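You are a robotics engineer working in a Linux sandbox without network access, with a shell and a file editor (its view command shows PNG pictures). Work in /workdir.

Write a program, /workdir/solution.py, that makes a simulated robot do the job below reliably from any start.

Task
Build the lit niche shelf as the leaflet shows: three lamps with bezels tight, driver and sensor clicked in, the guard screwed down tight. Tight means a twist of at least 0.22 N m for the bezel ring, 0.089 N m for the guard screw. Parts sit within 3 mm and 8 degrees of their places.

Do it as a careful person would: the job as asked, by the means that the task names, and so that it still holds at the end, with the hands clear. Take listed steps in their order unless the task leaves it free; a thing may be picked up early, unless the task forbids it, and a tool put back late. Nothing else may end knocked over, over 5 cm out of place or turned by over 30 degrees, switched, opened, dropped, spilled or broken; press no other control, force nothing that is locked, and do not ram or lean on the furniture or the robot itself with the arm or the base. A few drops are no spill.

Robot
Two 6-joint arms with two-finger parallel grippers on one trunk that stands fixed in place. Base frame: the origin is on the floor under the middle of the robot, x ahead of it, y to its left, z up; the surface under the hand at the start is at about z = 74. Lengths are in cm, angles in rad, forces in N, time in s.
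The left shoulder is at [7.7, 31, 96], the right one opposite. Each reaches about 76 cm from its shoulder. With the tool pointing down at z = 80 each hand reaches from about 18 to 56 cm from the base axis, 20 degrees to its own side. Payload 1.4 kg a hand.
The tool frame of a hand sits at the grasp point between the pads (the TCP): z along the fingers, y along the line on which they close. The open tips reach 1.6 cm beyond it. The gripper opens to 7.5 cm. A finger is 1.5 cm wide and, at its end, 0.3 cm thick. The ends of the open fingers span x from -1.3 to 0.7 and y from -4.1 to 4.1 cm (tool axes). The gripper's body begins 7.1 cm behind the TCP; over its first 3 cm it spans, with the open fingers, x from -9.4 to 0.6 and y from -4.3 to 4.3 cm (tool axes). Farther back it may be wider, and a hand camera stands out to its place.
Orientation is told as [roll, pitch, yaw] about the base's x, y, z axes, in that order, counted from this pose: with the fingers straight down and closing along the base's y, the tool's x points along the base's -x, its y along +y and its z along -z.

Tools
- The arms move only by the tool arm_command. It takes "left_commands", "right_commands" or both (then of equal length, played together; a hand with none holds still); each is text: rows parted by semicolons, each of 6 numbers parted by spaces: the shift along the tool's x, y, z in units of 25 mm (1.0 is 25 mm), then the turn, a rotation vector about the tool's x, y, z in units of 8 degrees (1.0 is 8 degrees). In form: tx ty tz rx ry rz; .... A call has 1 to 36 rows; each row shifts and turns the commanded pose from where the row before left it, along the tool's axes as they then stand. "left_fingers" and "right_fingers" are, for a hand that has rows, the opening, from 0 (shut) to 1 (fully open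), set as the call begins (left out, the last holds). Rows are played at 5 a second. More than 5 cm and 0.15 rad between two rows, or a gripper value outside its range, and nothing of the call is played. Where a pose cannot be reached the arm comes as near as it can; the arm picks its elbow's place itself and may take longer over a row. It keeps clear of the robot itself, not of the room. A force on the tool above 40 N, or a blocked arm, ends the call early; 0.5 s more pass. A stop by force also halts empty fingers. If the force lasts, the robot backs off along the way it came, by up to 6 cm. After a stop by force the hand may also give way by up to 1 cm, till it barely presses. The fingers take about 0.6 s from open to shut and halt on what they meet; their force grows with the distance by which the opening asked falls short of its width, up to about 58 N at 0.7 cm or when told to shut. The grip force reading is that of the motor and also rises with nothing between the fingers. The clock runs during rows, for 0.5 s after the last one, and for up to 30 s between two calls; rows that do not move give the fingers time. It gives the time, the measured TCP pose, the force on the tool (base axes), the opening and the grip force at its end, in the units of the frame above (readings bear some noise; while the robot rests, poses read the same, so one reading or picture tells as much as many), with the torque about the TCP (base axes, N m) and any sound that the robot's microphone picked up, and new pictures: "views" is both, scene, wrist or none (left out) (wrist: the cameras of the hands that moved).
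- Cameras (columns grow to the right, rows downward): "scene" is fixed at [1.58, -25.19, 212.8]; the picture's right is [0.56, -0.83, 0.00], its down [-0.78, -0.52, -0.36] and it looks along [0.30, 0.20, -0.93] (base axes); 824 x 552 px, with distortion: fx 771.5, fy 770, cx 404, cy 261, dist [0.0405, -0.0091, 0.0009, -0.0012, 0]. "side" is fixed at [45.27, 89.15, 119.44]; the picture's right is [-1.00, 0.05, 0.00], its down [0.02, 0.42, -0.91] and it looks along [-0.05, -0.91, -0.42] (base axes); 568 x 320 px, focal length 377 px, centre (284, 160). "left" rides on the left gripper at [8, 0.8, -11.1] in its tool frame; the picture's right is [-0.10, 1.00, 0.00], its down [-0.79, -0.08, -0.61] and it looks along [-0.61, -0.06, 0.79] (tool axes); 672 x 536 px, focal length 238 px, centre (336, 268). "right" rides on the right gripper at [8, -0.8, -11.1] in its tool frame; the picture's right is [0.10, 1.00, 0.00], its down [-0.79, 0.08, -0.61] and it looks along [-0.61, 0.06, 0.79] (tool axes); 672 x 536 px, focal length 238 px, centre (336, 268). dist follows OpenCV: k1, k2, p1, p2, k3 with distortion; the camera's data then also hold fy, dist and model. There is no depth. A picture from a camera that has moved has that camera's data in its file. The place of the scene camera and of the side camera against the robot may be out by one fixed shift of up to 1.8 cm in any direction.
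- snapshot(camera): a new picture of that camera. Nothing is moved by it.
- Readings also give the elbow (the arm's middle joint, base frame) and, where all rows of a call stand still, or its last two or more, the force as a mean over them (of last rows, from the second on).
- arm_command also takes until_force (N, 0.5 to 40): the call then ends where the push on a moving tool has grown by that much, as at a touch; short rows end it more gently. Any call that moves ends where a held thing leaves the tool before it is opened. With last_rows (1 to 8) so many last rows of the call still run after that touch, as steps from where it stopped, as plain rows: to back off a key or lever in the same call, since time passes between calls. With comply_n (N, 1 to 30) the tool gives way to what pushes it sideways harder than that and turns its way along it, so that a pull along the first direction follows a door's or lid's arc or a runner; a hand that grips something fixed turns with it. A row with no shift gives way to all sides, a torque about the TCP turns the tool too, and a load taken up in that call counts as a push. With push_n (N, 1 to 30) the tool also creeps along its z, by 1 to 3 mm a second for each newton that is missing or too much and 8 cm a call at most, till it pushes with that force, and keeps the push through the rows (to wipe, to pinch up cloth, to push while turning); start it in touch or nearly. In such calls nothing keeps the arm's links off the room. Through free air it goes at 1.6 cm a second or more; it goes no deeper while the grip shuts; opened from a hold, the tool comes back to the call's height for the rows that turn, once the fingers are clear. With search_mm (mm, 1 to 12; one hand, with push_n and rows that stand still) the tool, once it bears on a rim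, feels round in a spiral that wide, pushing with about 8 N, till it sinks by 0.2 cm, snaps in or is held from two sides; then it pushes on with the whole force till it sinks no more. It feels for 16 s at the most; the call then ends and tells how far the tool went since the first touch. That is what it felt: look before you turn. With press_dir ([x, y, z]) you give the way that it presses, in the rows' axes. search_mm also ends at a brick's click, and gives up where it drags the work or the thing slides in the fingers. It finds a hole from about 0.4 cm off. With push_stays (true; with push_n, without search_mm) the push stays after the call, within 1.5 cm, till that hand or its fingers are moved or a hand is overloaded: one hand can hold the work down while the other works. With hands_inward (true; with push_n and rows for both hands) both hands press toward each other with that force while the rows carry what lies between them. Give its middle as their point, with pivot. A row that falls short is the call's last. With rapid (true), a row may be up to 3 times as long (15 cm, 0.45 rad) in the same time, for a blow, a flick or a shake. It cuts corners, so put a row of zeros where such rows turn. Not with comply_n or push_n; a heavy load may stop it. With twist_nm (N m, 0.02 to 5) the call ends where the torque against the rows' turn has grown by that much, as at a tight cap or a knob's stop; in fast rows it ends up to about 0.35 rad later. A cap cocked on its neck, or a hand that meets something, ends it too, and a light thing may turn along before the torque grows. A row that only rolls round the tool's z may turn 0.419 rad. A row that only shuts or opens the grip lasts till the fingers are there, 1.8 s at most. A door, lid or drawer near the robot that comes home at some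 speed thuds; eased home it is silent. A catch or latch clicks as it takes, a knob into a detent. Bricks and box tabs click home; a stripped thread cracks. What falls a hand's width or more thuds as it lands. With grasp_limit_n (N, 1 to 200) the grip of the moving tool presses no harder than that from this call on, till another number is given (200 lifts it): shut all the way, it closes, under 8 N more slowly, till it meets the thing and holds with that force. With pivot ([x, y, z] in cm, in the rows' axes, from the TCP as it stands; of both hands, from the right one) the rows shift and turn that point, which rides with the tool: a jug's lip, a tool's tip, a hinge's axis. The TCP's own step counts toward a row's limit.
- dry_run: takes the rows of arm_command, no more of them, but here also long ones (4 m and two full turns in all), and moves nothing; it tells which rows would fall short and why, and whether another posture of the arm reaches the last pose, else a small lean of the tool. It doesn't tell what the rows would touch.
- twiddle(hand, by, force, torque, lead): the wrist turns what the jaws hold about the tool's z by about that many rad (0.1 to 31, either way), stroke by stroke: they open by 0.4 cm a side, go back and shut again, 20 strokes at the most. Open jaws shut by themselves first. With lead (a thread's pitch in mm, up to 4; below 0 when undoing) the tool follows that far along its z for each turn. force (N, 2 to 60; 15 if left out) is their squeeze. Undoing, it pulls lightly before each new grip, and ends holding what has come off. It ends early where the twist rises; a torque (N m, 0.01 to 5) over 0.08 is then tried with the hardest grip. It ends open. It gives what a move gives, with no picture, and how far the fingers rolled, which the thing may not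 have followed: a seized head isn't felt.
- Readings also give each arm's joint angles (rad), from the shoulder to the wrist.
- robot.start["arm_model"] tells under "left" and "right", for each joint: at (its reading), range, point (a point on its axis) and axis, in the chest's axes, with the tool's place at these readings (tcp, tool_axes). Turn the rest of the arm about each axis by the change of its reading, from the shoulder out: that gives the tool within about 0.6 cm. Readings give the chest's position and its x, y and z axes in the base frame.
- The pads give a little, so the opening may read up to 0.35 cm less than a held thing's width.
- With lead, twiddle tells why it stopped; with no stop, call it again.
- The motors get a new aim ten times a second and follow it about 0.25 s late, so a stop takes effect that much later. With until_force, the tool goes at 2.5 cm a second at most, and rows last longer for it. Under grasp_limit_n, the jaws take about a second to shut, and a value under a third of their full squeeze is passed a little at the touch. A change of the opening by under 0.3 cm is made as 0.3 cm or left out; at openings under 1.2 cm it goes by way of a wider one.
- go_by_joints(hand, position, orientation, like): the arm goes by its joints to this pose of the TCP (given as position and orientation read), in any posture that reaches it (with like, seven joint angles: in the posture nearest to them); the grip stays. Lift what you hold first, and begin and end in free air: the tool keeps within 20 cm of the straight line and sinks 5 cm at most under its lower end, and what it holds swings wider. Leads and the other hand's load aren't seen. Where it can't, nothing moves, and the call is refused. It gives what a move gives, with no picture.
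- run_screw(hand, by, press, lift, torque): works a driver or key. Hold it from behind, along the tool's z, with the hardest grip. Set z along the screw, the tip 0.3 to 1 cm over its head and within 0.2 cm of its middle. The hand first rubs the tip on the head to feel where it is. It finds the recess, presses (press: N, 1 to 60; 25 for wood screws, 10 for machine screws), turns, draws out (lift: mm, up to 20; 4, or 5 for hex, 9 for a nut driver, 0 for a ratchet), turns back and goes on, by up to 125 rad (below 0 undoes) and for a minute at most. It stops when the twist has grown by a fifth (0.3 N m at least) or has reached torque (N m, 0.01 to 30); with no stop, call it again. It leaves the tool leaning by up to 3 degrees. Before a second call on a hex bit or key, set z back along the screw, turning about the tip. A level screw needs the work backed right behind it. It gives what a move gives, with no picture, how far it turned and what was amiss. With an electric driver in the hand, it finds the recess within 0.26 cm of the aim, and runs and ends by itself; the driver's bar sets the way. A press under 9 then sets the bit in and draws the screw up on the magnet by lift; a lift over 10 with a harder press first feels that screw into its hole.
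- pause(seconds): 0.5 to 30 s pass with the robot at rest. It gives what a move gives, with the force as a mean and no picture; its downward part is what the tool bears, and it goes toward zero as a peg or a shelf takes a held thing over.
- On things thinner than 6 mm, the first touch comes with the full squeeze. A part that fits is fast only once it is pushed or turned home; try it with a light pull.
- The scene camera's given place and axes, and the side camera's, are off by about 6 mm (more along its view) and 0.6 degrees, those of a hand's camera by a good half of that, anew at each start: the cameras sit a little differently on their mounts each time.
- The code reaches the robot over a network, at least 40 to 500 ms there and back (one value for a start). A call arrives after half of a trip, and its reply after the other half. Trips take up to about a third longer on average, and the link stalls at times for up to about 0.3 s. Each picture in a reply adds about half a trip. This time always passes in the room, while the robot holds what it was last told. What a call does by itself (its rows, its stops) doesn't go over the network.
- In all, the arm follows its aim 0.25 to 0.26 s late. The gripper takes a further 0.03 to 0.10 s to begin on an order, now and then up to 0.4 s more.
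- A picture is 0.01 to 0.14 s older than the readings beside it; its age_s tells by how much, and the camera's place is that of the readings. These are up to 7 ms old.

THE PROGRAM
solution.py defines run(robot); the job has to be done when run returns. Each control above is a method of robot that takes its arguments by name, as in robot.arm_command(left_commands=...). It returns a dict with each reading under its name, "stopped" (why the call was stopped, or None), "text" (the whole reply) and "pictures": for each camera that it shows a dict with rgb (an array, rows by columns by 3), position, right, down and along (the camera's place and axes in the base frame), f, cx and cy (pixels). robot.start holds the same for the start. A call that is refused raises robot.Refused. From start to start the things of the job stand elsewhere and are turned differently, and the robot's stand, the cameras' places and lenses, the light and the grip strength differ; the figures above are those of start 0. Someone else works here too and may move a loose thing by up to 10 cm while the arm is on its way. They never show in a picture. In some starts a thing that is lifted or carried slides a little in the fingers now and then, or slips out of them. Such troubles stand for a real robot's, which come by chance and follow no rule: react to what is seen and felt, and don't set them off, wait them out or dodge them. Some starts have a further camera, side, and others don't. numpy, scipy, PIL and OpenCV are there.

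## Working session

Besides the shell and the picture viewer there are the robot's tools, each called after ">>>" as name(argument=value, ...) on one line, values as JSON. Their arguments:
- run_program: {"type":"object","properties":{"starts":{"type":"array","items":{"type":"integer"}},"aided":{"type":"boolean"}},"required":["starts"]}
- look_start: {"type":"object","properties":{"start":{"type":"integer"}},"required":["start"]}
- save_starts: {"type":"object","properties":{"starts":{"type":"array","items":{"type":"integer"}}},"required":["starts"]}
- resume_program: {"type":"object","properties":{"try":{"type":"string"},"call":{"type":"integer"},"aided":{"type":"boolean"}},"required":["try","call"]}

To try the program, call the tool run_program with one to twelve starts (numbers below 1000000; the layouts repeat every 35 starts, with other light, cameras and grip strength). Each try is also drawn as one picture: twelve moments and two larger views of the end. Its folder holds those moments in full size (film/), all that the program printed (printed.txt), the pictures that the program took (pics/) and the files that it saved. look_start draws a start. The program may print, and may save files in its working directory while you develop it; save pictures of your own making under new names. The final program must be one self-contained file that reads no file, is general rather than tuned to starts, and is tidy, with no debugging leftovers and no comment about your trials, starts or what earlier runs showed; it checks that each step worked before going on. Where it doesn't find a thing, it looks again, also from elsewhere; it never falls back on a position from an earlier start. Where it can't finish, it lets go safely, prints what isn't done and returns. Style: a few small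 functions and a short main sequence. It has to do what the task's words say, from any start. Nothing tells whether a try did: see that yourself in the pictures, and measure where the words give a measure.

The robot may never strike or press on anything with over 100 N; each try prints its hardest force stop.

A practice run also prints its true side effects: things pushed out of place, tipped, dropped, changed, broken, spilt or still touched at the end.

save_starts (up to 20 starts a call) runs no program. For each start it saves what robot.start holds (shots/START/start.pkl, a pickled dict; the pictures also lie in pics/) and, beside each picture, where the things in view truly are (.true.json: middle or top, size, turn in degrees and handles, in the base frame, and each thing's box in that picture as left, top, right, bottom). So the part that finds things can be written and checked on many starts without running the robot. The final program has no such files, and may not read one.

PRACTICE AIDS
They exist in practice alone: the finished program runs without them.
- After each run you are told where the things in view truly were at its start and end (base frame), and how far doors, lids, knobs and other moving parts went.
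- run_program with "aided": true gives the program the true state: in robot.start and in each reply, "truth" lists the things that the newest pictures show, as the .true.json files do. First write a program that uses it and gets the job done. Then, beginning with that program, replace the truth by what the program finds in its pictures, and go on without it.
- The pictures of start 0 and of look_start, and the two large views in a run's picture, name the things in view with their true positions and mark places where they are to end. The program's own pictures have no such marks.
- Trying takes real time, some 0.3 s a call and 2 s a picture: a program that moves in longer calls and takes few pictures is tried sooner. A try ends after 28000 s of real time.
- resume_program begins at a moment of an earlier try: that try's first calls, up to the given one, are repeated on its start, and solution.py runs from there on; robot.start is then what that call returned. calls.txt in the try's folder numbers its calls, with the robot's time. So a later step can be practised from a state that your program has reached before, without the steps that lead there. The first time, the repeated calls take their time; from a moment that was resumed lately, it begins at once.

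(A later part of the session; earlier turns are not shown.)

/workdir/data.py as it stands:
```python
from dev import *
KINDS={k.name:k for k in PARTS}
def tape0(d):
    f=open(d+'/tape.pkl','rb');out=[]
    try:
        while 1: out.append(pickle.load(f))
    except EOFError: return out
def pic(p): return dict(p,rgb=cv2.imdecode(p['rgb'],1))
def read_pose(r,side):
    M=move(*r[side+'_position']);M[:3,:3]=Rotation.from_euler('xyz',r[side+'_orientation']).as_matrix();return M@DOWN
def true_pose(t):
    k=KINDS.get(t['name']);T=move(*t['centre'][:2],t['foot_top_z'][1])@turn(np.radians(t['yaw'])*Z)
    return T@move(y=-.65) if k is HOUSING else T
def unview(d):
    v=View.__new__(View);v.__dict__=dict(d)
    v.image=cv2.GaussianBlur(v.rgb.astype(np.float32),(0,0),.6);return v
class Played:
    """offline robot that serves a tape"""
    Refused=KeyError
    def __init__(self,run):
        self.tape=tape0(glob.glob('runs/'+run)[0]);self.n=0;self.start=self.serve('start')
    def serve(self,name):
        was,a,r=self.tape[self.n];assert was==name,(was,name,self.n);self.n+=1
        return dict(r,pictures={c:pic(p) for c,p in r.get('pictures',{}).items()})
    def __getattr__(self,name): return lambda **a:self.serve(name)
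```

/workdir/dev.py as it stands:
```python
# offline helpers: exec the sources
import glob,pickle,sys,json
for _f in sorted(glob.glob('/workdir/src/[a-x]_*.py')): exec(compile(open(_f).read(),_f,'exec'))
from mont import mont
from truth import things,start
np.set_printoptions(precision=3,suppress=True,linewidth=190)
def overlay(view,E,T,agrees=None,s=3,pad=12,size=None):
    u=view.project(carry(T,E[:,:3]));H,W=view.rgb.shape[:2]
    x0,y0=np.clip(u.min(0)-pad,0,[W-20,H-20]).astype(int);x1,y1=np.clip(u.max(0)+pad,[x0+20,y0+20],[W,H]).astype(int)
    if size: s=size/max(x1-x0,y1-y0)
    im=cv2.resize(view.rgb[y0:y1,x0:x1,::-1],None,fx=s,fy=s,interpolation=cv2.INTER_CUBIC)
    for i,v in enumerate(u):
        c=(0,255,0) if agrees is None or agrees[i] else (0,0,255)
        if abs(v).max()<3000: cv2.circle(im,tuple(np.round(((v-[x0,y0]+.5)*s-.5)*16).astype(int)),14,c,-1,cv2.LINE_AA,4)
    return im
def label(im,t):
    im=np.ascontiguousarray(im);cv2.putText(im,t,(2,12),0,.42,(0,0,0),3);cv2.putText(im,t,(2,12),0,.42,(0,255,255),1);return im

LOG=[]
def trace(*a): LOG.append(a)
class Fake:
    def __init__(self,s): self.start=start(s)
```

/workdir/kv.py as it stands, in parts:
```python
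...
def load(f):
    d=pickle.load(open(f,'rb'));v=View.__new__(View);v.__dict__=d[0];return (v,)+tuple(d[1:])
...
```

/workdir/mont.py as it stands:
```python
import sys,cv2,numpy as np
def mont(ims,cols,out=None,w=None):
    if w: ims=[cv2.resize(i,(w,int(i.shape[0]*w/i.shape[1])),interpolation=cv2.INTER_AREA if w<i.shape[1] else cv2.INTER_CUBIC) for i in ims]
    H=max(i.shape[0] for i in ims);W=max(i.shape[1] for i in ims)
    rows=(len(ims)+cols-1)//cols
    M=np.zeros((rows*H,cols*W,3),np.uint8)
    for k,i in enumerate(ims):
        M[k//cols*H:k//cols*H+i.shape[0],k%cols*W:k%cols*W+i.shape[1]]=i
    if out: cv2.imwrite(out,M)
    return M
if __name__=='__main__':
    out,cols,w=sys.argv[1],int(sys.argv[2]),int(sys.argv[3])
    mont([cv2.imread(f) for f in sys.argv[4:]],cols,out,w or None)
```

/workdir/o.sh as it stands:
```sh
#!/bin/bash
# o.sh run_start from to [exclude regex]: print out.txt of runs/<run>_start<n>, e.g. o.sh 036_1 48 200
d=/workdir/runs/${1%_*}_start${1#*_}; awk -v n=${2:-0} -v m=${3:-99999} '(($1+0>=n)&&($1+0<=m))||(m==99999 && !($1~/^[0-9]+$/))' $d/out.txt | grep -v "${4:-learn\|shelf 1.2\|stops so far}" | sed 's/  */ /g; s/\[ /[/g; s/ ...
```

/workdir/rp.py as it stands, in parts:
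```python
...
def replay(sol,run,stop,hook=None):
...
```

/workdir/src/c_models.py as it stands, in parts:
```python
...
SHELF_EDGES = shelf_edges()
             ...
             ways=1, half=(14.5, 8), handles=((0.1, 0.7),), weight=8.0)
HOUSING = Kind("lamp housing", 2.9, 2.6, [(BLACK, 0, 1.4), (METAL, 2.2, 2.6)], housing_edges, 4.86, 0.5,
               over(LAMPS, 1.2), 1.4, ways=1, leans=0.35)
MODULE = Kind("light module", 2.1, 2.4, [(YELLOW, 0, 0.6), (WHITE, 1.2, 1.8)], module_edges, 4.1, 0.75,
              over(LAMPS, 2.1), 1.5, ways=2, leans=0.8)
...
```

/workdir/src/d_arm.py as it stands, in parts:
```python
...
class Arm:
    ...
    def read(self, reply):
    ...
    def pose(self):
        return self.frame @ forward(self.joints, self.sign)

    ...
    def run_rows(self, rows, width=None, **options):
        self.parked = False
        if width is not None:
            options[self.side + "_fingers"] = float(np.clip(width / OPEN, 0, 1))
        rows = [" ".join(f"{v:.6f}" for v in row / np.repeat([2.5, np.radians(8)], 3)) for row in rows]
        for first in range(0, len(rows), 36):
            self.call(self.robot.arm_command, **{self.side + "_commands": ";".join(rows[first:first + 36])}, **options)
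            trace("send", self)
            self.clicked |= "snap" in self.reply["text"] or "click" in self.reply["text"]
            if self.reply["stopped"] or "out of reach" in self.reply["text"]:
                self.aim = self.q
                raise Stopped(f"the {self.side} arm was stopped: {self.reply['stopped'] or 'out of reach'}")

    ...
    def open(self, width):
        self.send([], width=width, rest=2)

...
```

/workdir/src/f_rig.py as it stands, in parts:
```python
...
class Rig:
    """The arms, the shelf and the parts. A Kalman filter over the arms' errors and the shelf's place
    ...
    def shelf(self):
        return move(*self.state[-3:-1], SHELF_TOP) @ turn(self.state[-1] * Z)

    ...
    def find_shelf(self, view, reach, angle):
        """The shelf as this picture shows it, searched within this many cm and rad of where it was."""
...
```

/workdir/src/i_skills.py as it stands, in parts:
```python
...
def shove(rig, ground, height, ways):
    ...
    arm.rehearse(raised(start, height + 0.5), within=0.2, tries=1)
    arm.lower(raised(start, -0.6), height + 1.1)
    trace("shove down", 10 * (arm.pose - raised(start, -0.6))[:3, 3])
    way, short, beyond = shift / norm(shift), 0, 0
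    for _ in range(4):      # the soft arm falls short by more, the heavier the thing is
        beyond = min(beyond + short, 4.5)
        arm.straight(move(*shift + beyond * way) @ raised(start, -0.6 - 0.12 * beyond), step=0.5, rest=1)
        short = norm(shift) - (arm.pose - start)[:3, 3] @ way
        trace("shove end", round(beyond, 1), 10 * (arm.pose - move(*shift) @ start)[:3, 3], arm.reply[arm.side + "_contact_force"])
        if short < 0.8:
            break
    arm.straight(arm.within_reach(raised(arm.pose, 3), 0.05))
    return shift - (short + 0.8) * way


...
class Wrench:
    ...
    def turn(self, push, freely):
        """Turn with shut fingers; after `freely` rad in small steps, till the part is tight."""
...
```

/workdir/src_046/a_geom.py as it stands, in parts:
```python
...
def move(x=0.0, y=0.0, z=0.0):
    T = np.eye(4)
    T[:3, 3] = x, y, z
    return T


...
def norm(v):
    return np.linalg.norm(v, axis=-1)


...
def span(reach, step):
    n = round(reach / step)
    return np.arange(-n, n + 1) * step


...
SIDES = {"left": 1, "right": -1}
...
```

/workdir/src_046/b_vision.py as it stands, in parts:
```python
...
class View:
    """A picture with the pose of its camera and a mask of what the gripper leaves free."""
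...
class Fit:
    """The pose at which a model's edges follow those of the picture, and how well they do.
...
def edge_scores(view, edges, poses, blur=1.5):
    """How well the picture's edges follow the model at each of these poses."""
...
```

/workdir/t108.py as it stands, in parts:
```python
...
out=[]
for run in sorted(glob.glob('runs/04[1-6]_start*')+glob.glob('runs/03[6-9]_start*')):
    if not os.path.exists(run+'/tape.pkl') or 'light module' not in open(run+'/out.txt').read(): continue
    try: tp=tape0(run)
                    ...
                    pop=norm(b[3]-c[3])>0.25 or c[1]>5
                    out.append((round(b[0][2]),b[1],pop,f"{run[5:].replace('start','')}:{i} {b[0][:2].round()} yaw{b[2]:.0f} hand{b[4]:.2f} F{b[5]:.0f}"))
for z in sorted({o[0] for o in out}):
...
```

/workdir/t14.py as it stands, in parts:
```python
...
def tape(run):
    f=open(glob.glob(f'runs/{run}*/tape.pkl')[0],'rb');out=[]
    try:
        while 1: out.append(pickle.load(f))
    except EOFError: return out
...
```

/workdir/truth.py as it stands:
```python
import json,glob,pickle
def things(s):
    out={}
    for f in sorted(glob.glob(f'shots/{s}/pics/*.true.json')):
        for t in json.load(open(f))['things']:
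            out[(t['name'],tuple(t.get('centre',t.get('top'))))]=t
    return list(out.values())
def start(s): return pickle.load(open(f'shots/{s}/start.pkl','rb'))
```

```bash
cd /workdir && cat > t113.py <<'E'
# every release of a module away from a housing: true state before and after
from data import *
import sys,glob,re,os
for run in sorted(glob.glob('runs/04[1-9]_start*')+glob.glob('runs/05*_start*')+glob.glob('runs/03[6-9]_start*')):
    if not os.path.exists(run+'/tape.pkl') or 'light module' not in open(run+'/out.txt').read(): continue
    try: tp=tape0(run)
    except Exception: continue
    def near(i,name,P):
        ts=[t for t in tp[i][2].get('truth') or [] if t['name']==name]; t=min(ts,key=lambda t:norm(np.array(t['centre'])[:2]-P[:2])) if ts else None
        return t if t and norm(np.array(t['centre'])[:2]-P[:2])<3.5 else None
    for i in range(5,len(tp)-2):
        n,a,r=tp[i]
        for side in SIDES:
            if a.get(side+'_fingers',0)*7.5>5 and side+'_width' in tp[i-1][2] and abs(tp[i-1][2][side+'_width']-4.07)<0.1:
                P=read_pose(r,side)[:3,3]
                if near(i-2,'lamp housing',P): continue
                seq=[]
                for j in range(i-3,min(i+40,len(tp))):
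                    t=near(j,'light module',P)
                    if t:
                        s=f"{t['centre'][2]:.1f}/{t['tilt']}"
                        if not seq or seq[-1][1]!=s: seq.append((j-i,s))
                print(f"{run[5:].replace('start','')}:{i}",P[:2].round(),'F',tp[i-2][2][side+'_contact_force'][2],' '.join(f'{j}:{s}' for j,s in seq[:9]))
E
python3 t113.py 2>&1 | cut -c1-170 | tail -70
```

```text
043_24:166 [42. 60.] F 1.9 -3:78.4/0 -2:75.2/0 16:76.4/1 37:78.4/0 38:75.2/0
043_24:186 [48. 47.] F 1.6 -3:79.5/4 -2:76.2/4 0:76.1/0 16:77.5/1
043_24:206 [42. 60.] F 0.9 -3:78.4/0 -2:75.2/0
043_31:99 [42. 53.] F 0.3 -3:78.5/1 -2:75.2/1 0:75.2/0 14:75.2/8 16:76.6/8
043_31:140 [48. 14.] F 0.3 -3:78.7/5 -2:75.4/5 -1:75.3/5 0:75.2/0 15:75.2/1 16:76.5/1
043_31:160 [52. 31.] F 0.8 -3:79.6/4 -2:76.2/5 0:76.1/0 15:76.1/9 16:76.2/9 17:77.7/9 37:79.5/4 38:76.4/5
043_31:200 [52. 32.] F -0.1 -3:79.5/4 -2:76.4/5 0:76.1/0 16:77.3/1
043_31:220 [48. 18.] F 0.6 -3:78.5/4 -2:75.3/4 0:75.2/1
043_34:34 [33. 51.] F 1.8 -3:78.4/0 -2:75.2/0
043_34:112 [53. 25.] F -0.1 -3:79.2/4 -2:76.7/4 -1:76.6/4 0:76.2/4 16:77.4/4
043_34:132 [37. 49.] F 0.8 -3:79.1/3 -2:75.5/4 0:73.7/0 2:73.6/0 3:73.7/0 4:73.6/0 6:72.5/0
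043_5:66 [38. 48.] F 1.3 -3:78.5/0 -2:75.2/0 16:76.6/1 37:78.7/4 38:75.3/4
043_5:86 [46. 36.] F 0.5 -3:79.5/4 -2:76.2/4 0:76.1/0 16:77.7/1 37:79.3/4 38:76.2/5
043_5:106 [37. 48.] F 1.0 -3:78.7/4 -2:75.3/4 0:75.2/0 16:76.7/1 37:78.3/2 38:75.2/2
043_5:126 [46. 36.] F 1.4 -3:79.3/4 -2:76.2/5 0:76.1/0 14:76.2/2 16:77.6/2 37:79.6/1 38:76.1/1
043_5:146 [37. 48.] F 0.9 -3:78.3/2 -2:75.2/2 0:75.2/1 14:75.2/0 16:76.6/0 37:78.5/0 38:75.2/1
043_5:166 [47. 35.] F 1.0 -3:79.6/1 -2:76.1/1 0:76.1/0 16:77.5/1
043_5:186 [37. 48.] F 2.0 -3:78.5/0 -2:75.2/1 0:75.2/0
043_7:68 [42. 56.] F 1.0 -3:78.5/1 -2:75.3/0 0:75.2/0 16:76.6/0
043_7:88 [51. 35.] F 0.0 -3:79.5/5 -2:76.2/5 0:76.1/0 14:76.1/1 16:77.4/1 38:79.5/2 39:76.1/2
043_7:109 [37. 57.] F 0.0 -3:78.6/1 -2:75.2/1 0:75.2/0 14:75.2/2 16:76.7/1 37:79.0/5 38:75.6/5 39:75.5/5
043_7:129 [51. 35.] F 0.8 -3:79.5/2 -2:76.1/2 1:76.1/1 3:76.1/0 14:76.1/1 16:77.4/1 37:79.6/4 38:76.4/4
043_7:149 [37. 56.] F 0.4 -3:79.0/5 -2:75.6/5 -1:75.5/5 0:75.2/0 16:76.5/1 38:78.7/1 39:75.4/1
043_7:169 [51. 34.] F 0.2 -3:79.6/4 -2:76.4/4 0:76.1/0 16:77.5/0
043_7:190 [37. 57.] F 1.8 -3:78.7/1 -2:75.4/1 -1:75.3/1 0:75.2/0 1:75.2/1
046_12:968 [34.  6.] F -0.4 
046_21:38 [ 50. -29.] F 0.0 -3:79.5/1 -2:76.5/1 0:76.1/1
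046_3:34 [43. 25.] F 0.1 -3:79.5/0 -2:76.2/0 -1:76.2/1 0:76.1/0
046_30:2382 [30. -1.] F 0.5 
046_32:35 [47. 40.] F 1.5 -3:79.1/0 -2:76.1/1 0:76.1/0
047_12:242 [38. 58.] F 0.5 -3:78.6/1 -2:75.2/1 0:75.2/0 19:76.7/1
047_12:451 [42. 58.] F 1.1 -3:78.2/0 -2:75.2/0 19:76.6/0
047_12:522 [53. 19.] F 0.0 -3:78.6/2 -2:75.3/1 0:75.2/0 1:75.2/1 17:75.2/0 18:75.3/0 19:76.5/1
047_12:592 [42. 58.] F 1.5 -3:78.3/1 -2:75.2/1 0:75.2/0 19:76.4/0
047_12:663 [53. 18.] F 1.0 -3:78.4/0 -2:75.2/1 0:75.2/0 19:76.5/0
047_12:733 [41. 58.] F 1.4 -3:78.4/0 -2:75.2/0
047_16:287 [44. 46.] F 2.7 -3:79.1/1 -2:76.1/0 -1:76.1/1 0:76.1/0 19:77.6/0
047_16:357 [44. 30.] F 3.2 -3:79.1/0 -2:76.1/0 17:76.1/1 19:77.5/1
047_16:427 [44. 46.] F 1.1 -3:79.3/1 -2:76.1/1 0:76.1/0 18:77.4/0
047_16:497 [44. 30.] F 0.8 -3:79.3/1 -2:76.1/1 2:76.1/0 19:77.5/1
047_16:567 [45. 46.] F 0.4 -3:79.2/1 -2:76.2/1 -1:76.1/1 1:76.1/0 2:76.1/1 19:77.6/2
047_16:638 [44. 30.] F 1.9 -3:79.2/1 -2:76.1/2 0:76.1/1 2:76.1/0 3:76.1/1 4:76.1/0 5:76.1/1 17:76.1/0 19:77.6/1
047_17:499 [51. 30.] F 1.9 -3:80.1/78 -2:77.0/78 0:77.0/90
047_24:337 [ 41. -11.] F 1.0 -3:79.2/1 -2:76.1/1 0:76.1/0 7:76.1/18 20:76.1/17 22:77.3/17
047_24:410 [41. 59.] F 3.3 -3:78.2/2 -2:75.2/2 0:75.2/0 1:75.2/2 2:75.2/1 3:75.2/0 5:75.2/1 18:76.6/1
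047_24:479 [ 41. -11.] F -0.6 -3:79.0/6 -2:76.1/6 0:76.1/18 20:76.3/18 21:76.2/18 22:77.7/18
047_24:552 [41. 59.] F 3.0 -3:78.1/1 -2:75.2/1 17:75.2/0 19:76.5/1
047_24:622 [52. 22.] F 2.4 -3:78.2/1 -2:75.2/1 0:75.2/0 20:76.5/1
047_24:693 [41. 59.] F 2.6 -3:78.1/1 -2:75.2/0
047_25:324 [42. 49.] F 2.6 -3:78.0/0 -2:75.2/1 0:75.2/0 21:75.2/1 23:76.6/0
047_25:398 [48. 10.] F 1.5 -3:78.2/1 -2:75.2/1 21:75.3/3 23:76.4/2
047_25:472 [43. 50.] F 3.6 -3:78.1/1 -2:75.2/1 -1:75.3/1 0:75.2/0 23:76.6/0
047_25:547 [48. 14.] F 1.4 -3:78.2/1 -2:75.2/2 0:75.2/1 21:75.2/2 23:76.5/1
047_25:621 [43. 49.] F 2.8 -3:78.2/1 -2:75.2/1 1:75.2/0 2:75.2/1 21:75.2/0 23:76.6/1
047_33:280 [35. 47.] F 4.8 -3:77.9/2 -2:75.2/3 -1:75.2/2 0:75.2/1 3:75.2/0 18:76.8/0
047_33:349 [44. 48.] F 2.6 -3:78.0/2 -2:75.2/2 1:75.2/1 2:75.2/0 17:75.2/1 19:76.5/0
047_33:456 [44. 48.] F 2.7 -3:77.9/1 -2:75.2/2 -1:75.3/1 0:75.2/0 17:75.2/2 19:76.7/2
047_33:526 [35. 47.] F 4.3 -3:77.9/1 -2:75.2/2 0:75.2/1 1:75.2/0 17:75.2/1 19:76.7/1
047_33:596 [44. 48.] F 3.3 -3:77.8/2 -2:75.2/2 0:75.2/0 1:75.2/2 2:75.2/0 3:75.2/1 4:75.2/0 5:75.2/1 6:75.2/0
047_6:289 [39. 57.] F 2.9 -3:78.3/3 -2:75.2/3 0:75.2/2 1:75.2/1 2:75.2/2 3:75.2/1 4:75.2/2 6:75.2/0 19:76.6/0
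047_6:359 [52. 20.] F 1.5 -3:78.3/3 -2:75.2/3 0:75.2/1 3:75.2/0 4:75.2/1 6:75.2/0 19:76.5/1
047_6:389 [39. 57.] F 1.1 -3:78.5/2 -2:75.2/2 1:75.2/1 3:75.2/2 8:75.2/0 17:75.2/1 19:76.5/1
047_6:459 [52. 22.] F 1.7 -3:78.3/3 -2:75.2/2 0:75.2/0 1:75.2/2 2:75.2/1 6:75.2/0 19:76.3/1
047_6:514 [39. 57.] F 0.7 -3:78.5/6 -2:75.2/6 -1:75.3/6 0:73.7/0 1:73.6/0 3:73.7/0 4:73.6/0 6:73.7/0 8:73.6/0
047_6:591 [39. 57.] F 0.6 -3:80.0/22 -2:76.6/21 0:73.5/0 1:73.6/0 3:73.7/0 4:73.6/0 7:73.7/0 8:73.5/0 10:73.6/0
047_8:221 [39. 48.] F 2.2 -3:78.3/1 -2:75.2/2 0:75.2/1 21:75.2/2 23:76.6/1
047_8:297 [53. 32.] F 0.4 -3:79.5/1 -2:76.1/1 0:76.1/0 1:76.1/1 23:77.4/1
047_8:372 [39. 48.] F 2.8 -3:78.2/2 -2:75.2/2 0:75.2/1
047_9:136 [49. 15.] F 2.6 -3:77.9/2 -2:75.2/2 0:75.2/1 3:75.2/0 5:75.2/1 6:75.2/0
047_9:445 [48. 24.] F 0.7 -3:78.8/0 -2:75.2/0 17:75.2/1 19:76.7/0
```

```bash
cd /workdir && ./o.sh 047_12 0 135 'stops so far' | head -70; ls runs/047_start12 | head -20; cat sv.py
```

```text
 0 camera left 0.9391891891891891 [-0.3 0.3 0.3 -0. 0. -0.]
 0 camera right 0.9256756756756757 [0.1 -0.1 0.1 0. 0. 0.]
 3 scene shelf 0.8878048780487805
 5 shelf 1.2 136 0.43
 5 shelf 3 340 0.95
 5 learn left [-17.5 0.8 0.9 -0.8 -2.5 2.8] [-0. 0. 0. -0. -0. 0.]
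 7 shelf 1.2 335 0.94
 7 learn left [-1.2 -1.1 0. -0.3 0.2 0.2] [-0.3 -0.3 -0. -0.1 0.1 0.]
 9 shelf 1.2 337 0.96
 9 learn left [0.5 0.5 -0.2 -0. 0.1 0.] [0.1 0.1 -0.1 0. 0. 0.]
 13 shelf 1.2 39 0.1
 13 shelf 3 140 0.35
 13 TROUBLE the shelf is not where it was
 19 scene shelf 0.8878048780487805
 21 shelf 1.2 333 0.97
 21 learn left [-13.4 3.5 2.9 -0.1 -0.1 -0.1] [-0.1 0. 0.1 -0.1 -0.1 0.]
 23 shelf 1.2 341 0.95
 23 learn left [-1. -0.8 0. -0. 0.1 0.2] [-0.2 -0.2 -0. -0. 0.1 0.]
 25 shelf 1.2 335 0.97
 25 learn left [-0. 0.3 -0.4 0. 0.1 0.] [-0.1 0.1 -0.2 0. 0.1 0.]
 29 shelf 1.2 47 0.12
 29 shelf 3 179 0.46
 29 TROUBLE in recovery the shelf is not where it was
 35 scene shelf 0.8975609756097561
 37 shelf 1.2 324 0.94
 37 learn left [-11.3 3.1 2.9 -0. -0.1 -0.1] [-0. 0. 0.3 -0. -0.1 -0.]
 39 shelf 1.2 340 0.95
 39 learn left [-0.8 -0.8 0.3 -0.1 0.1 0.1] [-0.2 -0.2 0.1 -0.1 0.1 0.]
 41 shelf 1.2 337 0.97
 41 learn left [-0.4 0.2 0.1 0. 0. -0.] [-0.1 0.1 0. 0. 0. -0.]
 45 shelf 1.2 34 0.09
 45 shelf 3 143 0.36
 45 TROUBLE in recovery the shelf is not where it was
 51 scene shelf 0.8878048780487805
 51 camera left 0.9391891891891891 [-0.3 0.3 0.3 -0. 0. -0.]
 51 camera right 0.9256756756756757 [0.1 -0.1 0.1 0. 0. 0.]
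 52 scene shelf 0.8975609756097561
 54 shelf 1.2 328 0.96
 54 learn left [-10.5 1.4 2.2 0. 0. -0.] [-0. 0. 0. 0. 0. -0.]
 56 shelf 1.2 342 0.95
 56 learn left [0.1 0. 0. -0.1 0. 0.1] [0. 0. 0. -0.1 0. 0.]
 58 shelf 1.2 330 0.95
 58 learn left [-0.4 1.1 0.1 0.1 0.2 -0.] [-0.1 0.3 -0. 0.1 0.2 -0.]
 62 shelf 1.2 43 0.11
 62 shelf 3 194 0.49
 62 TROUBLE the shelf is not where it was
 68 scene shelf 0.8975609756097561
 68 camera left 0.9391891891891891 [-0.3 0.3 0.3 -0. 0. -0.]
 68 camera right 0.9256756756756757 [0.1 -0.1 0.1 0. 0. 0.]
 69 scene shelf 0.8975609756097561
 71 shelf 1.2 329 0.96
 71 learn left [-9.8 2.7 2.2 0.1 -0. -0.2] [-0. 0. 0.1 0.1 -0. -0.]
 73 shelf 1.2 344 0.97
 73 learn left [-1. -1.2 -0. -0. 0. 0.2] [-0.2 -0.3 -0.1 -0.1 0. 0.]
 75 shelf 1.2 331 0.95
 75 learn left [-0.3 0.1 -0.1 -0. 0. 0.1] [-0.1 0. -0.1 -0. 0. 0.]
 79 shelf 1.2 39 0.1
 79 shelf 3 171 0.44
 79 TROUBLE the shelf is not where it was
 85 scene shelf 0.8926829268292683
 85 camera left 0.9391891891891891 [-0.3 0.3 0.3 -0. 0. -0.]
 85 camera right 0.9256756756756757 [0.1 -0.1 0.1 0. 0. 0.]
 86 scene shelf 0.8975609756097561
 88 shelf 1.2 324 0.95
 88 learn left [-9.4 2.3 2.1 -0.1 0. -0.] [-0. 0. 0.1 -0.1 0. 0.]
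 90 shelf 1.2 342 0.96
 90 learn left [-1. -1.2 0.2 -0.1 0.1 0.1] [-0.2 -0.3 0.1 -0.1 0.1 0.]
 92 shelf 1.2 336 0.96
 92 learn left [-0.6 1.4 0. 0. 0. -0.1] [-0.2 0.4 -0. 0. 0. -0.]
 96 shelf 1.2 31 0.08
calls.txt
film
film.png
out.txt
p0139_high_shelf.pkl
p0169_examine_housing.pkl
p0171_high_housing.pkl
p0174_hover_housing.pkl
p0181_sight_housing.pkl
p0185_sight_housing.pkl
p0187_sight_housing.pkl
p0191_check_housing.pkl
p0196_examine_module.pkl
p0198_high_module.pkl
p0200_hover_module.pkl
p0207_sight_module.pkl
p0211_sight_module.pkl
p0213_sight_module.pkl
p0217_check_module.pkl
p0226_examine_module.pkl
# sv.py run call,call.. : whole kept pictures with shelf edges
from pv import *
ims=[]
for spec in sys.argv[1:]:
    run,calls=spec.split(':');r,s=run.split('_')
    for c in calls.split(','):
        d=load(glob.glob(f'runs/{r}_start{s}/p{int(c):04d}_*')[0]);v=d['view']
        im=v.rgb[...,::-1].copy();im[v.free==0]//=2
        for u in v.project(carry(d['shelf'],SHELF_EDGES[:,:3])):
            if abs(u).max()<2000: cv2.circle(im,tuple(u.round().astype(int).tolist()),1,(0,255,0),-1)
        ims.append(label(cv2.resize(im[:460],None,fx=.75,fy=.75,interpolation=cv2.INTER_AREA),d['name']))
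mont(ims,3,'v/a.png')
```

```bash
cd /workdir && ./o.sh 047_4 20 50 | head -30;  ./o.sh 047_6 20 60 | head -30; ./o.sh 047_9 412 445 'learn\|shelf 1.2\|stops so far\|rehearse'
```

```text
 20 plan shelf [46.7 7.4 76.8] tilt 0.0 left direct 3.1 best 3.1 take 0.6 hand tilt 6.0 None
 23 rehearse [-0.1 1.4 0.6 -0.2 0.1 0.1]
 24 rehearse [0.5 -0.5 -0. 0. -0.1 -0.2]
 25 lowered [1. -1.2 2.5 -0.2 -0.3 -0.]
 28 shut 4.98 39.2
 28 TROUBLE the fingers did not get the shelf
 34 scene shelf 0.8390243902439024
 34 goal [34. 11.5 76.8] 1.5707963267948966 from [46.6 7.3 76.8] 0.22680069098668718
 35 plan shelf [46.6 7.3 76.8] tilt 0.0 right direct 5.6 best 5.6 take 1.2 hand tilt 30.0 None
 38 rehearse [1.8 -0.4 3.9 0.4 -0.4 0.1]
 39 rehearse [0.7 0.5 0.3 -0.1 0.1 0.1]
 40 lowered [0.3 1.2 2.5 0.2 0.2 0.]
 43 shut 4.7 37.1
 44 lifted 3.4499722451910912 4.65 [2.3, 2.3, -8.9] [-0.3 -0.1 1.1]
 20 plan shelf [52.9 12.1 76.8] tilt 0.0 right direct 15.3 best 15.3 take 4.1 hand tilt 48.0 None
 23 rehearse [-1.1 -0.7 3. 0.2 0.1 0.2]
 24 rehearse [-2. -4. -10.3 -0.9 0.7 -0.2]
 25 lowered [-0.4 -0.8 -2.2 -0.2 0.3 -0.1]
 27 shut 4.58 46.5
 28 lifted 5.133750959143754 4.53 [1.8, 2.6, -10.2] [-0.3 -0.3 2.5]
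 29 ! 84.8 right ['stopped in row 16 (right hand): the held thing left the tool; the commanded pose is now the measured one']
 29 TROUBLE the right arm was stopped: stopped in row 16 (right hand): the held thing left the tool; the commanded pose is now the measured one
 34 scene shelf 0.14146341463414633
 34 scene shelf 0.8829268292682927
 48 goal [38. 9.9 76.8] 1.5707963267948966 from [44.2 7.9 76.8] 0.6618079430633494
 51 plan shelf [44.2 7.9 76.8] tilt 0.0 left direct 0.7 best 0.7 take 0.7 hand tilt 0.0 None
 54 rehearse [2.7 -0.4 3.8 -0.6 -0.4 0.4]
 55 rehearse [-0.5 0.1 -0.9 -0.2 -0.1 -0.1]
 56 lowered [-1.5 -0.3 -0.1 -0.2 0.4 -0.]
 58 shut 4.67 41.5
 59 lifted 4.858352659537772 4.65 [0.1, 0.3, -9.1] [-0.3 0.5 2.9]
 412 examine light module left [47.6 43.8 76.1] 0.99 [-0.2 -0. -0.1] tilt 6.0
 412 upsetting 0 inf
 412 ===== righting 1060
 417 examine light module left [48.7 15.4 75.] 0.23 [0.3 -1. 1.3] tilt 25.0
 419 examine light module left [47.6 43.8 76.1] 0.97 [-0.2 -0. -0.1] tilt 6.0
 419 plan light module [47.4 44. 77.2] tilt 6.0 left direct 0.2 best 0.2 take 0.1 hand tilt 6.0 None
 421 track light module 0.99 [-0. -0. -0.1] tilt 6.0
 424 track light module 0.99 [-0. -0.1 -0.] tilt 5.0
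 425 lowered [-1.6 0.6 -0.1 -0.1 0.1 0.]
 427 shut 4.1 30.2
 431 load False 0.88 64 [-1.1 -0.1 -0.8 -0.1 -0.3 0.1]
 435 load False 0.86 62 [0.1 0. -0.3 0.2 -0.1 0.]
 436 off seat [0.4 0.3 5.2] [-0.1 -0.2 0.1]
 437 ! 1138.2 left ['stopped in row 26 (left hand): the force on the tool passed its limit at 40 N (the readings are from after the stop); the commanded pose is now the m
 437 TROUBLE the left arm was stopped: stopped in row 26 (left hand): the force on the tool passed its limit at 40 N (the readings are from after the stop); the commanded
```

```bash
cd /workdir && ./o.sh 047_12 113 140 'stops so far' | head -40; cat rp.py; cat src/b_vision* | sed -n 1,182p
```

```text
 113 shelf 1.2 41 0.11
 113 shelf 3 164 0.41
 113 TROUBLE the shelf is not where it was
 119 scene shelf 0.8975609756097561
 119 camera left 0.9391891891891891 [-0.3 0.3 0.3 -0. 0. -0.]
 119 camera right 0.9256756756756757 [0.1 -0.1 0.1 0. 0. 0.]
 120 scene shelf 0.8926829268292683
 122 shelf 1.2 325 0.95
 122 learn left [-8.6 1.9 1.9 -0. -0. -0.] [-0. 0. 0.1 -0. -0. 0.]
 124 shelf 1.2 339 0.94
 124 learn left [-0.7 -1. -0. -0.1 0.1 0.1] [-0.2 -0.2 -0.1 -0.1 0.1 0.]
 126 shelf 1.2 339 0.97
 126 learn left [-0.2 0.1 -0.2 0.1 0.1 -0.1] [-0.1 0. -0.1 0. 0.1 -0.]
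 130 shelf 1.2 37 0.1
 130 shelf 3 220 0.56
 130 learn right [-21.9 11.5 -3.5 1.1 -5.5 2.8] [-0.2 0.1 0.1 0. -0.1 0.]
 132 shelf 1.2 338 0.9
 132 learn right [-0.7 2.7 -1.4 -0.3 0.3 -0.1] [-0.3 0.6 -0.6 -0.1 0.1 -0.]
 134 shelf 1.2 327 0.93
 134 learn right [1.3 0.3 -1.6 0.3 -0.1 -0.2] [0.3 0.1 -0.5 0.2 -0.1 -0.]
 134 goal [38. 10.7 76.8] 1.5707963267948966 from [50.2 11.5 76.8] 2.6584019161088785
 137 plan shelf [50.2 11.5 76.8] tilt 0.0 left direct 0.3 best 0.3 take 0.1 hand tilt 6.0 None
 139 shelf 1.2 302 0.94
 139 learn left [-1.5 0.7 0.7 -0.1 -0. 0.2] [-0.2 0.1 0.2 -0.1 -0. 0.]
 140 rehearse [1.2 0.3 2.7 -0.2 -0.3 0.1]
# offline replay of a taped run with the solution that ran; stops at a call and gives the live frames
import sys,os,pickle,glob,cv2,numpy as np
class Halt(BaseException): pass
def replay(sol,run,stop,hook=None):
    os.makedirs('/tmp/rp',exist_ok=True); os.chdir('/tmp/rp')
    G={'__name__':'sol'}; exec(compile(open('/workdir/runs/'+sol).read(),sol,'exec'),G)
    f=open(f'/workdir/runs/{run}/tape.pkl','rb')
    class P:
        Refused=KeyError; n=0
        def __init__(s): s.start=s.serve('start')
        def serve(s,name):
            if s.n>stop: raise Halt()
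            was,a,r=pickle.load(f); assert was==name,(was,name,s.n); s.n+=1
            return dict(r,pictures={c:dict(p,rgb=cv2.imdecode(p['rgb'],1)) for c,p in r.get('pictures',{}).items()})
        def __getattr__(s,name): return lambda **a:s.serve(name)
    class T:
        def __init__(s,robot): s.robot=robot; s.start=robot.start; s.Refused=KeyError
        def __getattr__(s,name):
            def call(**a):
                r=getattr(s.robot,name)(**a); G['_calls'][0]+=1; return r
            return call
    G['Tape']=T; tr=G['trace']; G['trace']=lambda w,*a: None if w=='picture' else tr(w,*a)
    if hook: hook(G)
    try: G['run'](P())
    except Halt: pass
    os.chdir('/workdir'); return G,G['RIG'][0]


# ---------------------------------------------------------------- pictures and edge models

class View:
    """A picture with the pose of its camera and a mask of what the gripper leaves free."""

    def __init__(self, picture, pose=None):
        self.rgb = picture["rgb"]
        self.image = cv2.GaussianBlur(self.rgb.astype(np.float32), (0, 0), 0.6)
        self.free = np.ones(self.rgb.shape[:2], np.float32)
        self.focal = np.array([picture["f"], picture.get("fy", picture["f"])])
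        self.centre = np.array([picture["cx"], picture["cy"]]) - 0.5
        self.dist = picture.get("dist")
        if pose is None:
            pose = move(*picture["position"])
            axes = np.array([picture["right"], picture["down"], picture["along"]]).T
            pose[:3, :3] = Rotation.from_matrix(axes).as_matrix()
        self.pose = pose

    @property
    def eye(self):
        return self.pose[:3, 3]

    def project(self, points):
        local = (points - self.eye) @ self.pose[:3, :3]
        u = local[..., :2] / np.maximum(local[..., 2:], 0.01)
        if self.dist is not None:
            k1, k2, p1, p2, k3 = self.dist
            x, y = u[..., 0], u[..., 1]
            r = x * x + y * y
            g = 1 + r * (k1 + r * (k2 + r * k3))
            u = np.stack([x * g + 2 * p1 * x * y + p2 * (r + 2 * x * x),
                          y * g + p1 * (r + 2 * y * y) + 2 * p2 * x * y], -1)
        return u * self.focal + self.centre

    def hull(self, points):
        return cv2.convexHull(np.clip(self.project(points), -3000, 3000).round().astype(np.int32))

    def hide(self, points, margin=2):
        """Mask the outline of these points."""
        cv2.fillConvexPoly(self.free, self.hull(points), 0)
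        cv2.polylines(self.free, [self.hull(points)], True, 0, 2 * margin + 1)


def sample(image, pixels):
    """The image at these places; zero outside it."""
    flat = np.asarray(pixels, np.float32).reshape(-1, 2)
    padded = np.r_[flat, np.zeros((-len(flat) % 512, 2), np.float32)].reshape(-1, 512, 2)
    out = cv2.remap(image, padded, None, cv2.INTER_LINEAR).reshape((-1,) + image.shape[2:])
    return out[:len(flat)].reshape(pixels.shape[:-1] + image.shape[2:])


# An edge model has a row for each point: place, direction along the edge, direction across it,
# and the mix of red, green and blue that rises in that direction.
LIGHTER = np.array([0.6, 0.4, 0.0])
BLUER = np.array([0.0, 0.0, 1.0])
PALER = np.array([-1.15, 0.75, 0.75])


def arc(centre, radius, rises, n=32, start=0.0, end=2 * PI):
    a = start + (np.arange(n) + 0.5) / n * (end - start)
    out = np.c_[np.cos(a), np.sin(a), 0 * a]
    return np.c_[centre + radius * out, np.cross(Z, out), out, np.tile(rises, (n, 1))]


def line(a, b, across, rises, step=0.5):
    a, b = np.array(a, float), np.array(b, float)
    n = max(1, round(norm(b - a) / step))
    t = (np.arange(n)[:, None] + 0.5) / n
    return np.c_[a + t * (b - a), np.tile(np.r_[(b - a) / norm(b - a), across, rises], (n, 1))]


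def rectangle(centre, x, y, rises, step=0.5, corner=0.15):
    c = np.array(centre, float)
    sides = [line(c + s * x * X - (y - corner) * Y, c + s * x * X + (y - corner) * Y, s * X, rises, step) for s in (-1, 1)]
    sides += [line(c + s * y * Y - (x - corner) * X, c + s * y * Y + (x - corner) * X, s * Y, rises, step) for s in (-1, 1)]
    return np.vstack(sides)


def drum(eye, radius, top, bottom, rises, n=36):
    """The outline of a cylinder about z, seen from `eye`."""
    facing = np.arctan2(eye[1], eye[0])
    half = np.arccos(min(1, radius / (norm(eye[:2]) + 1e-9)))
    rows = []
    for z, seen in ((top, eye[2] > top), (bottom, eye[2] < bottom)):
        a, b = (half, 2 * PI - half) if seen else (-half, half)
        rows.append(arc(z * Z, radius, rises, round(n * (b - a) / 2 / PI), facing + a, facing + b))
    if half > 0.5:
        for a in (facing - half, facing + half):
            out = np.array([np.cos(a), np.sin(a), 0])
            rows.append(line(radius * out + top * Z, radius * out + bottom * Z, out, rises, 2 * PI * radius / n))
    return np.vstack(rows)


def placed(T, edges):
    return np.c_[carry(T, edges[:, :3]), edges[:, 3:6] @ T[:3, :3].T, edges[:, 6:9] @ T[:3, :3].T, edges[:, 9:]]


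def unhidden(edges, eye, T, half, radius, height=3.0):
    """The edge points that a prism with its top at `T` leaves in sight."""
    points = carry(inv(T), edges[:, :3])
    ways = carry(inv(T), eye) - points
    rays = points + np.geomspace(0.1, 5, 20)[:, None, None] * ways / norm(ways)[:, None]
    return edges[~((gap(move(), half, rays) < radius) & (abs(rays[..., 2] + height / 2) < height / 2)).any(0)]


def draw_edges(view, edges, poses):
    """Pixel, direction along and direction across for each edge point, at one pose or a stack of poses."""
    R = np.swapaxes(poses[..., :3, :3], -1, -2)
    points = carry_all(poses, edges[:, :3])
    u = view.project(points)
    along = view.project(points + 0.01 * edges[:, 3:6] @ R) - u
    along /= norm(along)[..., None] + 1e-12
    across = along[..., ::-1] * [1, -1]
    outward = view.project(points + 0.01 * edges[:, 6:9] @ R) - u
    return u, along, across * np.sign((across * outward).sum(-1, keepdims=True))


def find_edges(view, edges, T, reach):
    """For each edge point the best matching edge within reach: its pixel, its normal and a weight."""
    u, along, across = draw_edges(view, edges, T)
    s = np.arange(-reach - 1, reach + 1.01, 0.5)
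    strip = u[:, None] + s[:, None] * across[:, None]
    colours = sum(sample(view.image, strip + k * along[:, None]) for k in (-1, 0, 1)) / 3
    level = (colours * edges[:, None, 9:]).sum(-1)
    rise = level[:, 2:] - level[:, :-2]
    before, at, after, s = rise[:, :-2], rise[:, 1:-1], rise[:, 2:], s[2:-2]
    peaks = at * (at >= before) * (at >= after) * (sample(view.free, strip[:, 2:-2]) > 0.9)
    best = np.arange(len(u)), np.argmax(peaks * np.exp(-0.5 * (s / reach) ** 2), 1)
    offset = s[best[1]] + 0.25 * (before - after)[best] / np.minimum((before - 2 * at + after)[best], -1e-6)
    seen = (sample(view.free, u) > 0.9) & (sample(view.free, u + 3 * across) + sample(view.free, u - 3 * across) > 0.9)
    weight = np.minimum(peaks[best] / 15, 1) * (peaks[best] > 2.5) * seen
    return u + np.where(weight > 0, offset, 0)[:, None] * across, across, weight, seen


class Fit:
    """The pose at which a model's edges follow those of the picture, and how well they do.

    `model` gives the edges for a place of the eye in its own frame. The pose is held to `guess` within `spread`
    (shifts and turns along `axes`, else along the guess's own axes). Light areas may glare by a part of a pixel,
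    and the model's size may be off by the share `scale`.
    """

    def __init__(self, view, model, guess, spread, reaches=(5, 3, 2, 2), start=None, axes=None, scale=1e-4):
        T, flaws, turned = (guess if start is None else start), np.zeros(2), np.eye(8)
        if axes is not None:
            turned[:6, :6] = np.kron(np.eye(2), axes[:3, :3].T @ guess[:3, :3])
        prior = turned.T @ np.diag(1 / np.r_[spread, 0.15, scale] ** 2) @ turned
        for reach in reaches:
            edges = model(carry(inv(T), view.eye))
            found, across, weight, seen = find_edges(view, edges, T, reach)
            for k in range(3):
                rows = self.misses(view, edges, found, across, T)
                J, miss = rows[:, :8], rows[:, 8] - rows[:, 6:8] @ flaws
                w = weight / (1 + (miss / max(0.45, reach / (1.5 + 1.5 * k))) ** 2) ** 2 / 0.5 ** 2
                back = np.r_[step_of(inv(T) @ guess), -flaws]
                change = np.linalg.solve(J.T @ (J * w[:, None]) + prior, J.T @ (w * miss) + prior @ back)
                T, flaws = T @ pose_of(change[:6]), flaws + change[6:]
        self.pose = T
        self.count = int(((weight > 0) & (abs(miss) < 0.8)).sum())
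        self.share = self.count / max(seen.sum(), 1)
        self.score = (weight * np.exp(-(miss / 0.8) ** 2)).sum()

    @staticmethod
    def misses(view, edges, found, across, T):
        """For each edge point: how its miss depends on the pose, the glare and the size; then the miss."""
        points = carry(T, edges[:, :3])
        u = view.project(points)
        slope = np.stack([((view.project(points + 1e-3 * a) - u) * across).sum(1) * 1e3 for a in T[:3, :3].T], 1)
        return np.c_[slope, np.cross(edges[:, :3], slope), np.sign(edges[:, 9:].sum(1)), (slope * edges[:, :3]).sum(1),
                     ((found - u) * across).sum(1)]


def edge_scores(view, edges, poses, blur=1.5):
    """How well the picture's edges follow the model at each of these poses."""
    u, _, across = draw_edges(view, edges, poses)
    image = cv2.GaussianBlur(view.image, (0, 0), blur)
    ahead, behind = u + blur * across, u - blur * across
    rise = ((sample(image, ahead) - sample(image, behind)) * edges[:, 9:]).sum(-1)
    free = np.minimum(sample(view.free, ahead), sample(view.free, behind)) > 0.9
    return (np.tanh(rise / 20) * free).sum(-1)
```

```bash
cd /workdir && cat > t114.py <<'E'
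# collect calibration views (uncalibrated first views and the calibrated ones)
from rp import *
import copy
out=[]
for run in sorted(glob.glob('/workdir/runs/04[67]_start*')):
    name=os.path.basename(run); got=[]
    def hook(G):
        old=G['Rig'].sight_shelf
        def f(rig,arm,view,covered=None):
            rec=dict(run=name,side=arm.side,view=dict(view.__dict__,image=None),shelf=rig.shelf.copy(),hand=arm.pose.copy(),fit=None); got.append(rec)
            T=old(rig,arm,view,covered); rec['fit']=inv(arm.pose)@T; return T
        inv=G['inv']; G['Rig'].sight_shelf=f
    try: replay('sol_'+name[:3]+'.py',name,16,hook)
    except Exception as e: print(name,repr(e)[:80]); os.chdir('/workdir')
    out+=[g for k,g in enumerate(got) if k in (0,3)]
pickle.dump(out,open('/workdir/firstviews.pkl','wb')); print(len(out))
E
time python3 t114.py; cat dev.py | head -30; cat ed.py
```

```text
48
# offline helpers: exec the sources
import glob,pickle,sys,json
for _f in sorted(glob.glob('/workdir/src/[a-x]_*.py')): exec(compile(open(_f).read(),_f,'exec'))
from mont import mont
from truth import things,start
np.set_printoptions(precision=3,suppress=True,linewidth=190)
def overlay(view,E,T,agrees=None,s=3,pad=12,size=None):
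    u=view.project(carry(T,E[:,:3]));H,W=view.rgb.shape[:2]
    x0,y0=np.clip(u.min(0)-pad,0,[W-20,H-20]).astype(int);x1,y1=np.clip(u.max(0)+pad,[x0+20,y0+20],[W,H]).astype(int)
    if size: s=size/max(x1-x0,y1-y0)
    im=cv2.resize(view.rgb[y0:y1,x0:x1,::-1],None,fx=s,fy=s,interpolation=cv2.INTER_CUBIC)
    for i,v in enumerate(u):
        c=(0,255,0) if agrees is None or agrees[i] else (0,0,255)
        if abs(v).max()<3000: cv2.circle(im,tuple(np.round(((v-[x0,y0]+.5)*s-.5)*16).astype(int)),14,c,-1,cv2.LINE_AA,4)
    return im
def label(im,t):
    im=np.ascontiguousarray(im);cv2.putText(im,t,(2,12),0,.42,(0,0,0),3);cv2.putText(im,t,(2,12),0,.42,(0,255,255),1);return im

LOG=[]
def trace(*a): LOG.append(a)
class Fake:
    def __init__(self,s): self.start=start(s)
def sub(p,a,b):
    p='/workdir/'+(p if '.' in p else 'src/'+p+'.py');s=open(p).read();assert s.count(a)==1,(p,a,s.count(a));open(p,'w').write(s.replace(a,b))
def cut(p,a,b,new):
    "replace from the start of text a up to (not including) text b; b=None: to the end"
    p='/workdir/'+(p if '.' in p else 'src/'+p+'.py');s=open(p).read();assert s.count(a)==1,(p,a,s.count(a));i=s.index(a);j=len(s) if b is None else s.index(b,i+1)
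    open(p,'w').write(s[:i]+new+s[j:])
real	0m45.137s
user	0m44.536s
sys	0m1.487s
```

```bash
cd /workdir && cat > t115.py <<'E'
from dev import *
from multiprocessing import Pool
recs=pickle.load(open('firstviews.pkl','rb'))
def mk(rec,pose):
    v=View.__new__(View); v.__dict__.update(rec['view']); v.image=cv2.GaussianBlur(v.rgb.astype(np.float32),(0,0),0.6); v.pose=pose; return v
class R:
    shelf_edges=staticmethod(lambda eye:SHELF_EDGES)
def old(shelf,view):
    r=R(); r.shelf=shelf; return Rig.find_shelf(r,view,3,0.12)
def new(shelf,view,step=0.016,reach=0.22,blur=2.5):
    swings=[view.pose@turn([a,b,0])@inv(view.pose) for a in span(reach,step) for b in span(reach,step)]
    poses=np.concatenate([np.array(swings)@shelf@turn(a*Z) for a in span(0.12,0.04)])
    scores=edge_scores(view,SHELF_EDGES[::3],poses,blur)
    fits=[Fit(view,R.shelf_edges,poses[k],[1.5]*3+[0.06]*3,(8,6,4,3,2,2)) for k in np.argsort(-scores)[:6]]
    return max(fits,key=lambda f:f.score)
def job(k):
    rec=recs[k]; rng=np.random.default_rng(k); out=[]
    v=mk(rec,rec['view']['pose']); a,b=old(rec['shelf'],v),new(rec['shelf'],v); out.append((a.share,b.share))
    best=max(a,b,key=lambda f:f.score)
    if best.share<0.8: return k,out
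    for _ in range(4):   # the true shelf is best.pose; tell a wrong camera pose
        wrist=rec['hand']; err=move(*rng.normal(0,0.7,3))@wrist@turn(rng.normal(0,0.06,3))@inv(wrist)
        v=mk(rec,err@rec['view']['pose']); out.append((old(best.pose,v).share,new(best.pose,v).share))
    return k,out
with Pool(4) as p: res=p.map(job,range(len(recs)))
print('as is:',[(recs[k]['run'],recs[k]['side'],np.round(o[0],2)) for k,o in res if min(o[0])<0.85])
A=np.array([x for k,o in res for x in o[1:]]); print(len(A),'old ok',(A[:,0]>0.8).mean(),'new ok',(A[:,1]>0.8).mean(),'either',(A.max(1)>0.8).mean(),'middling',((A>0.55)&(A<0.8)).sum(0))
E
nproc; time python3 t115.py
```

```text
2
as is: [('046_start12', 'right', array([0.17, 0.88])), ('047_start12', 'right', array([0.35, 0.87]))]
192 old ok 1.0 new ok 1.0 either 1.0 middling [0 0]
real	1m21.177s
user	2m25.366s
sys	0m10.792s
```

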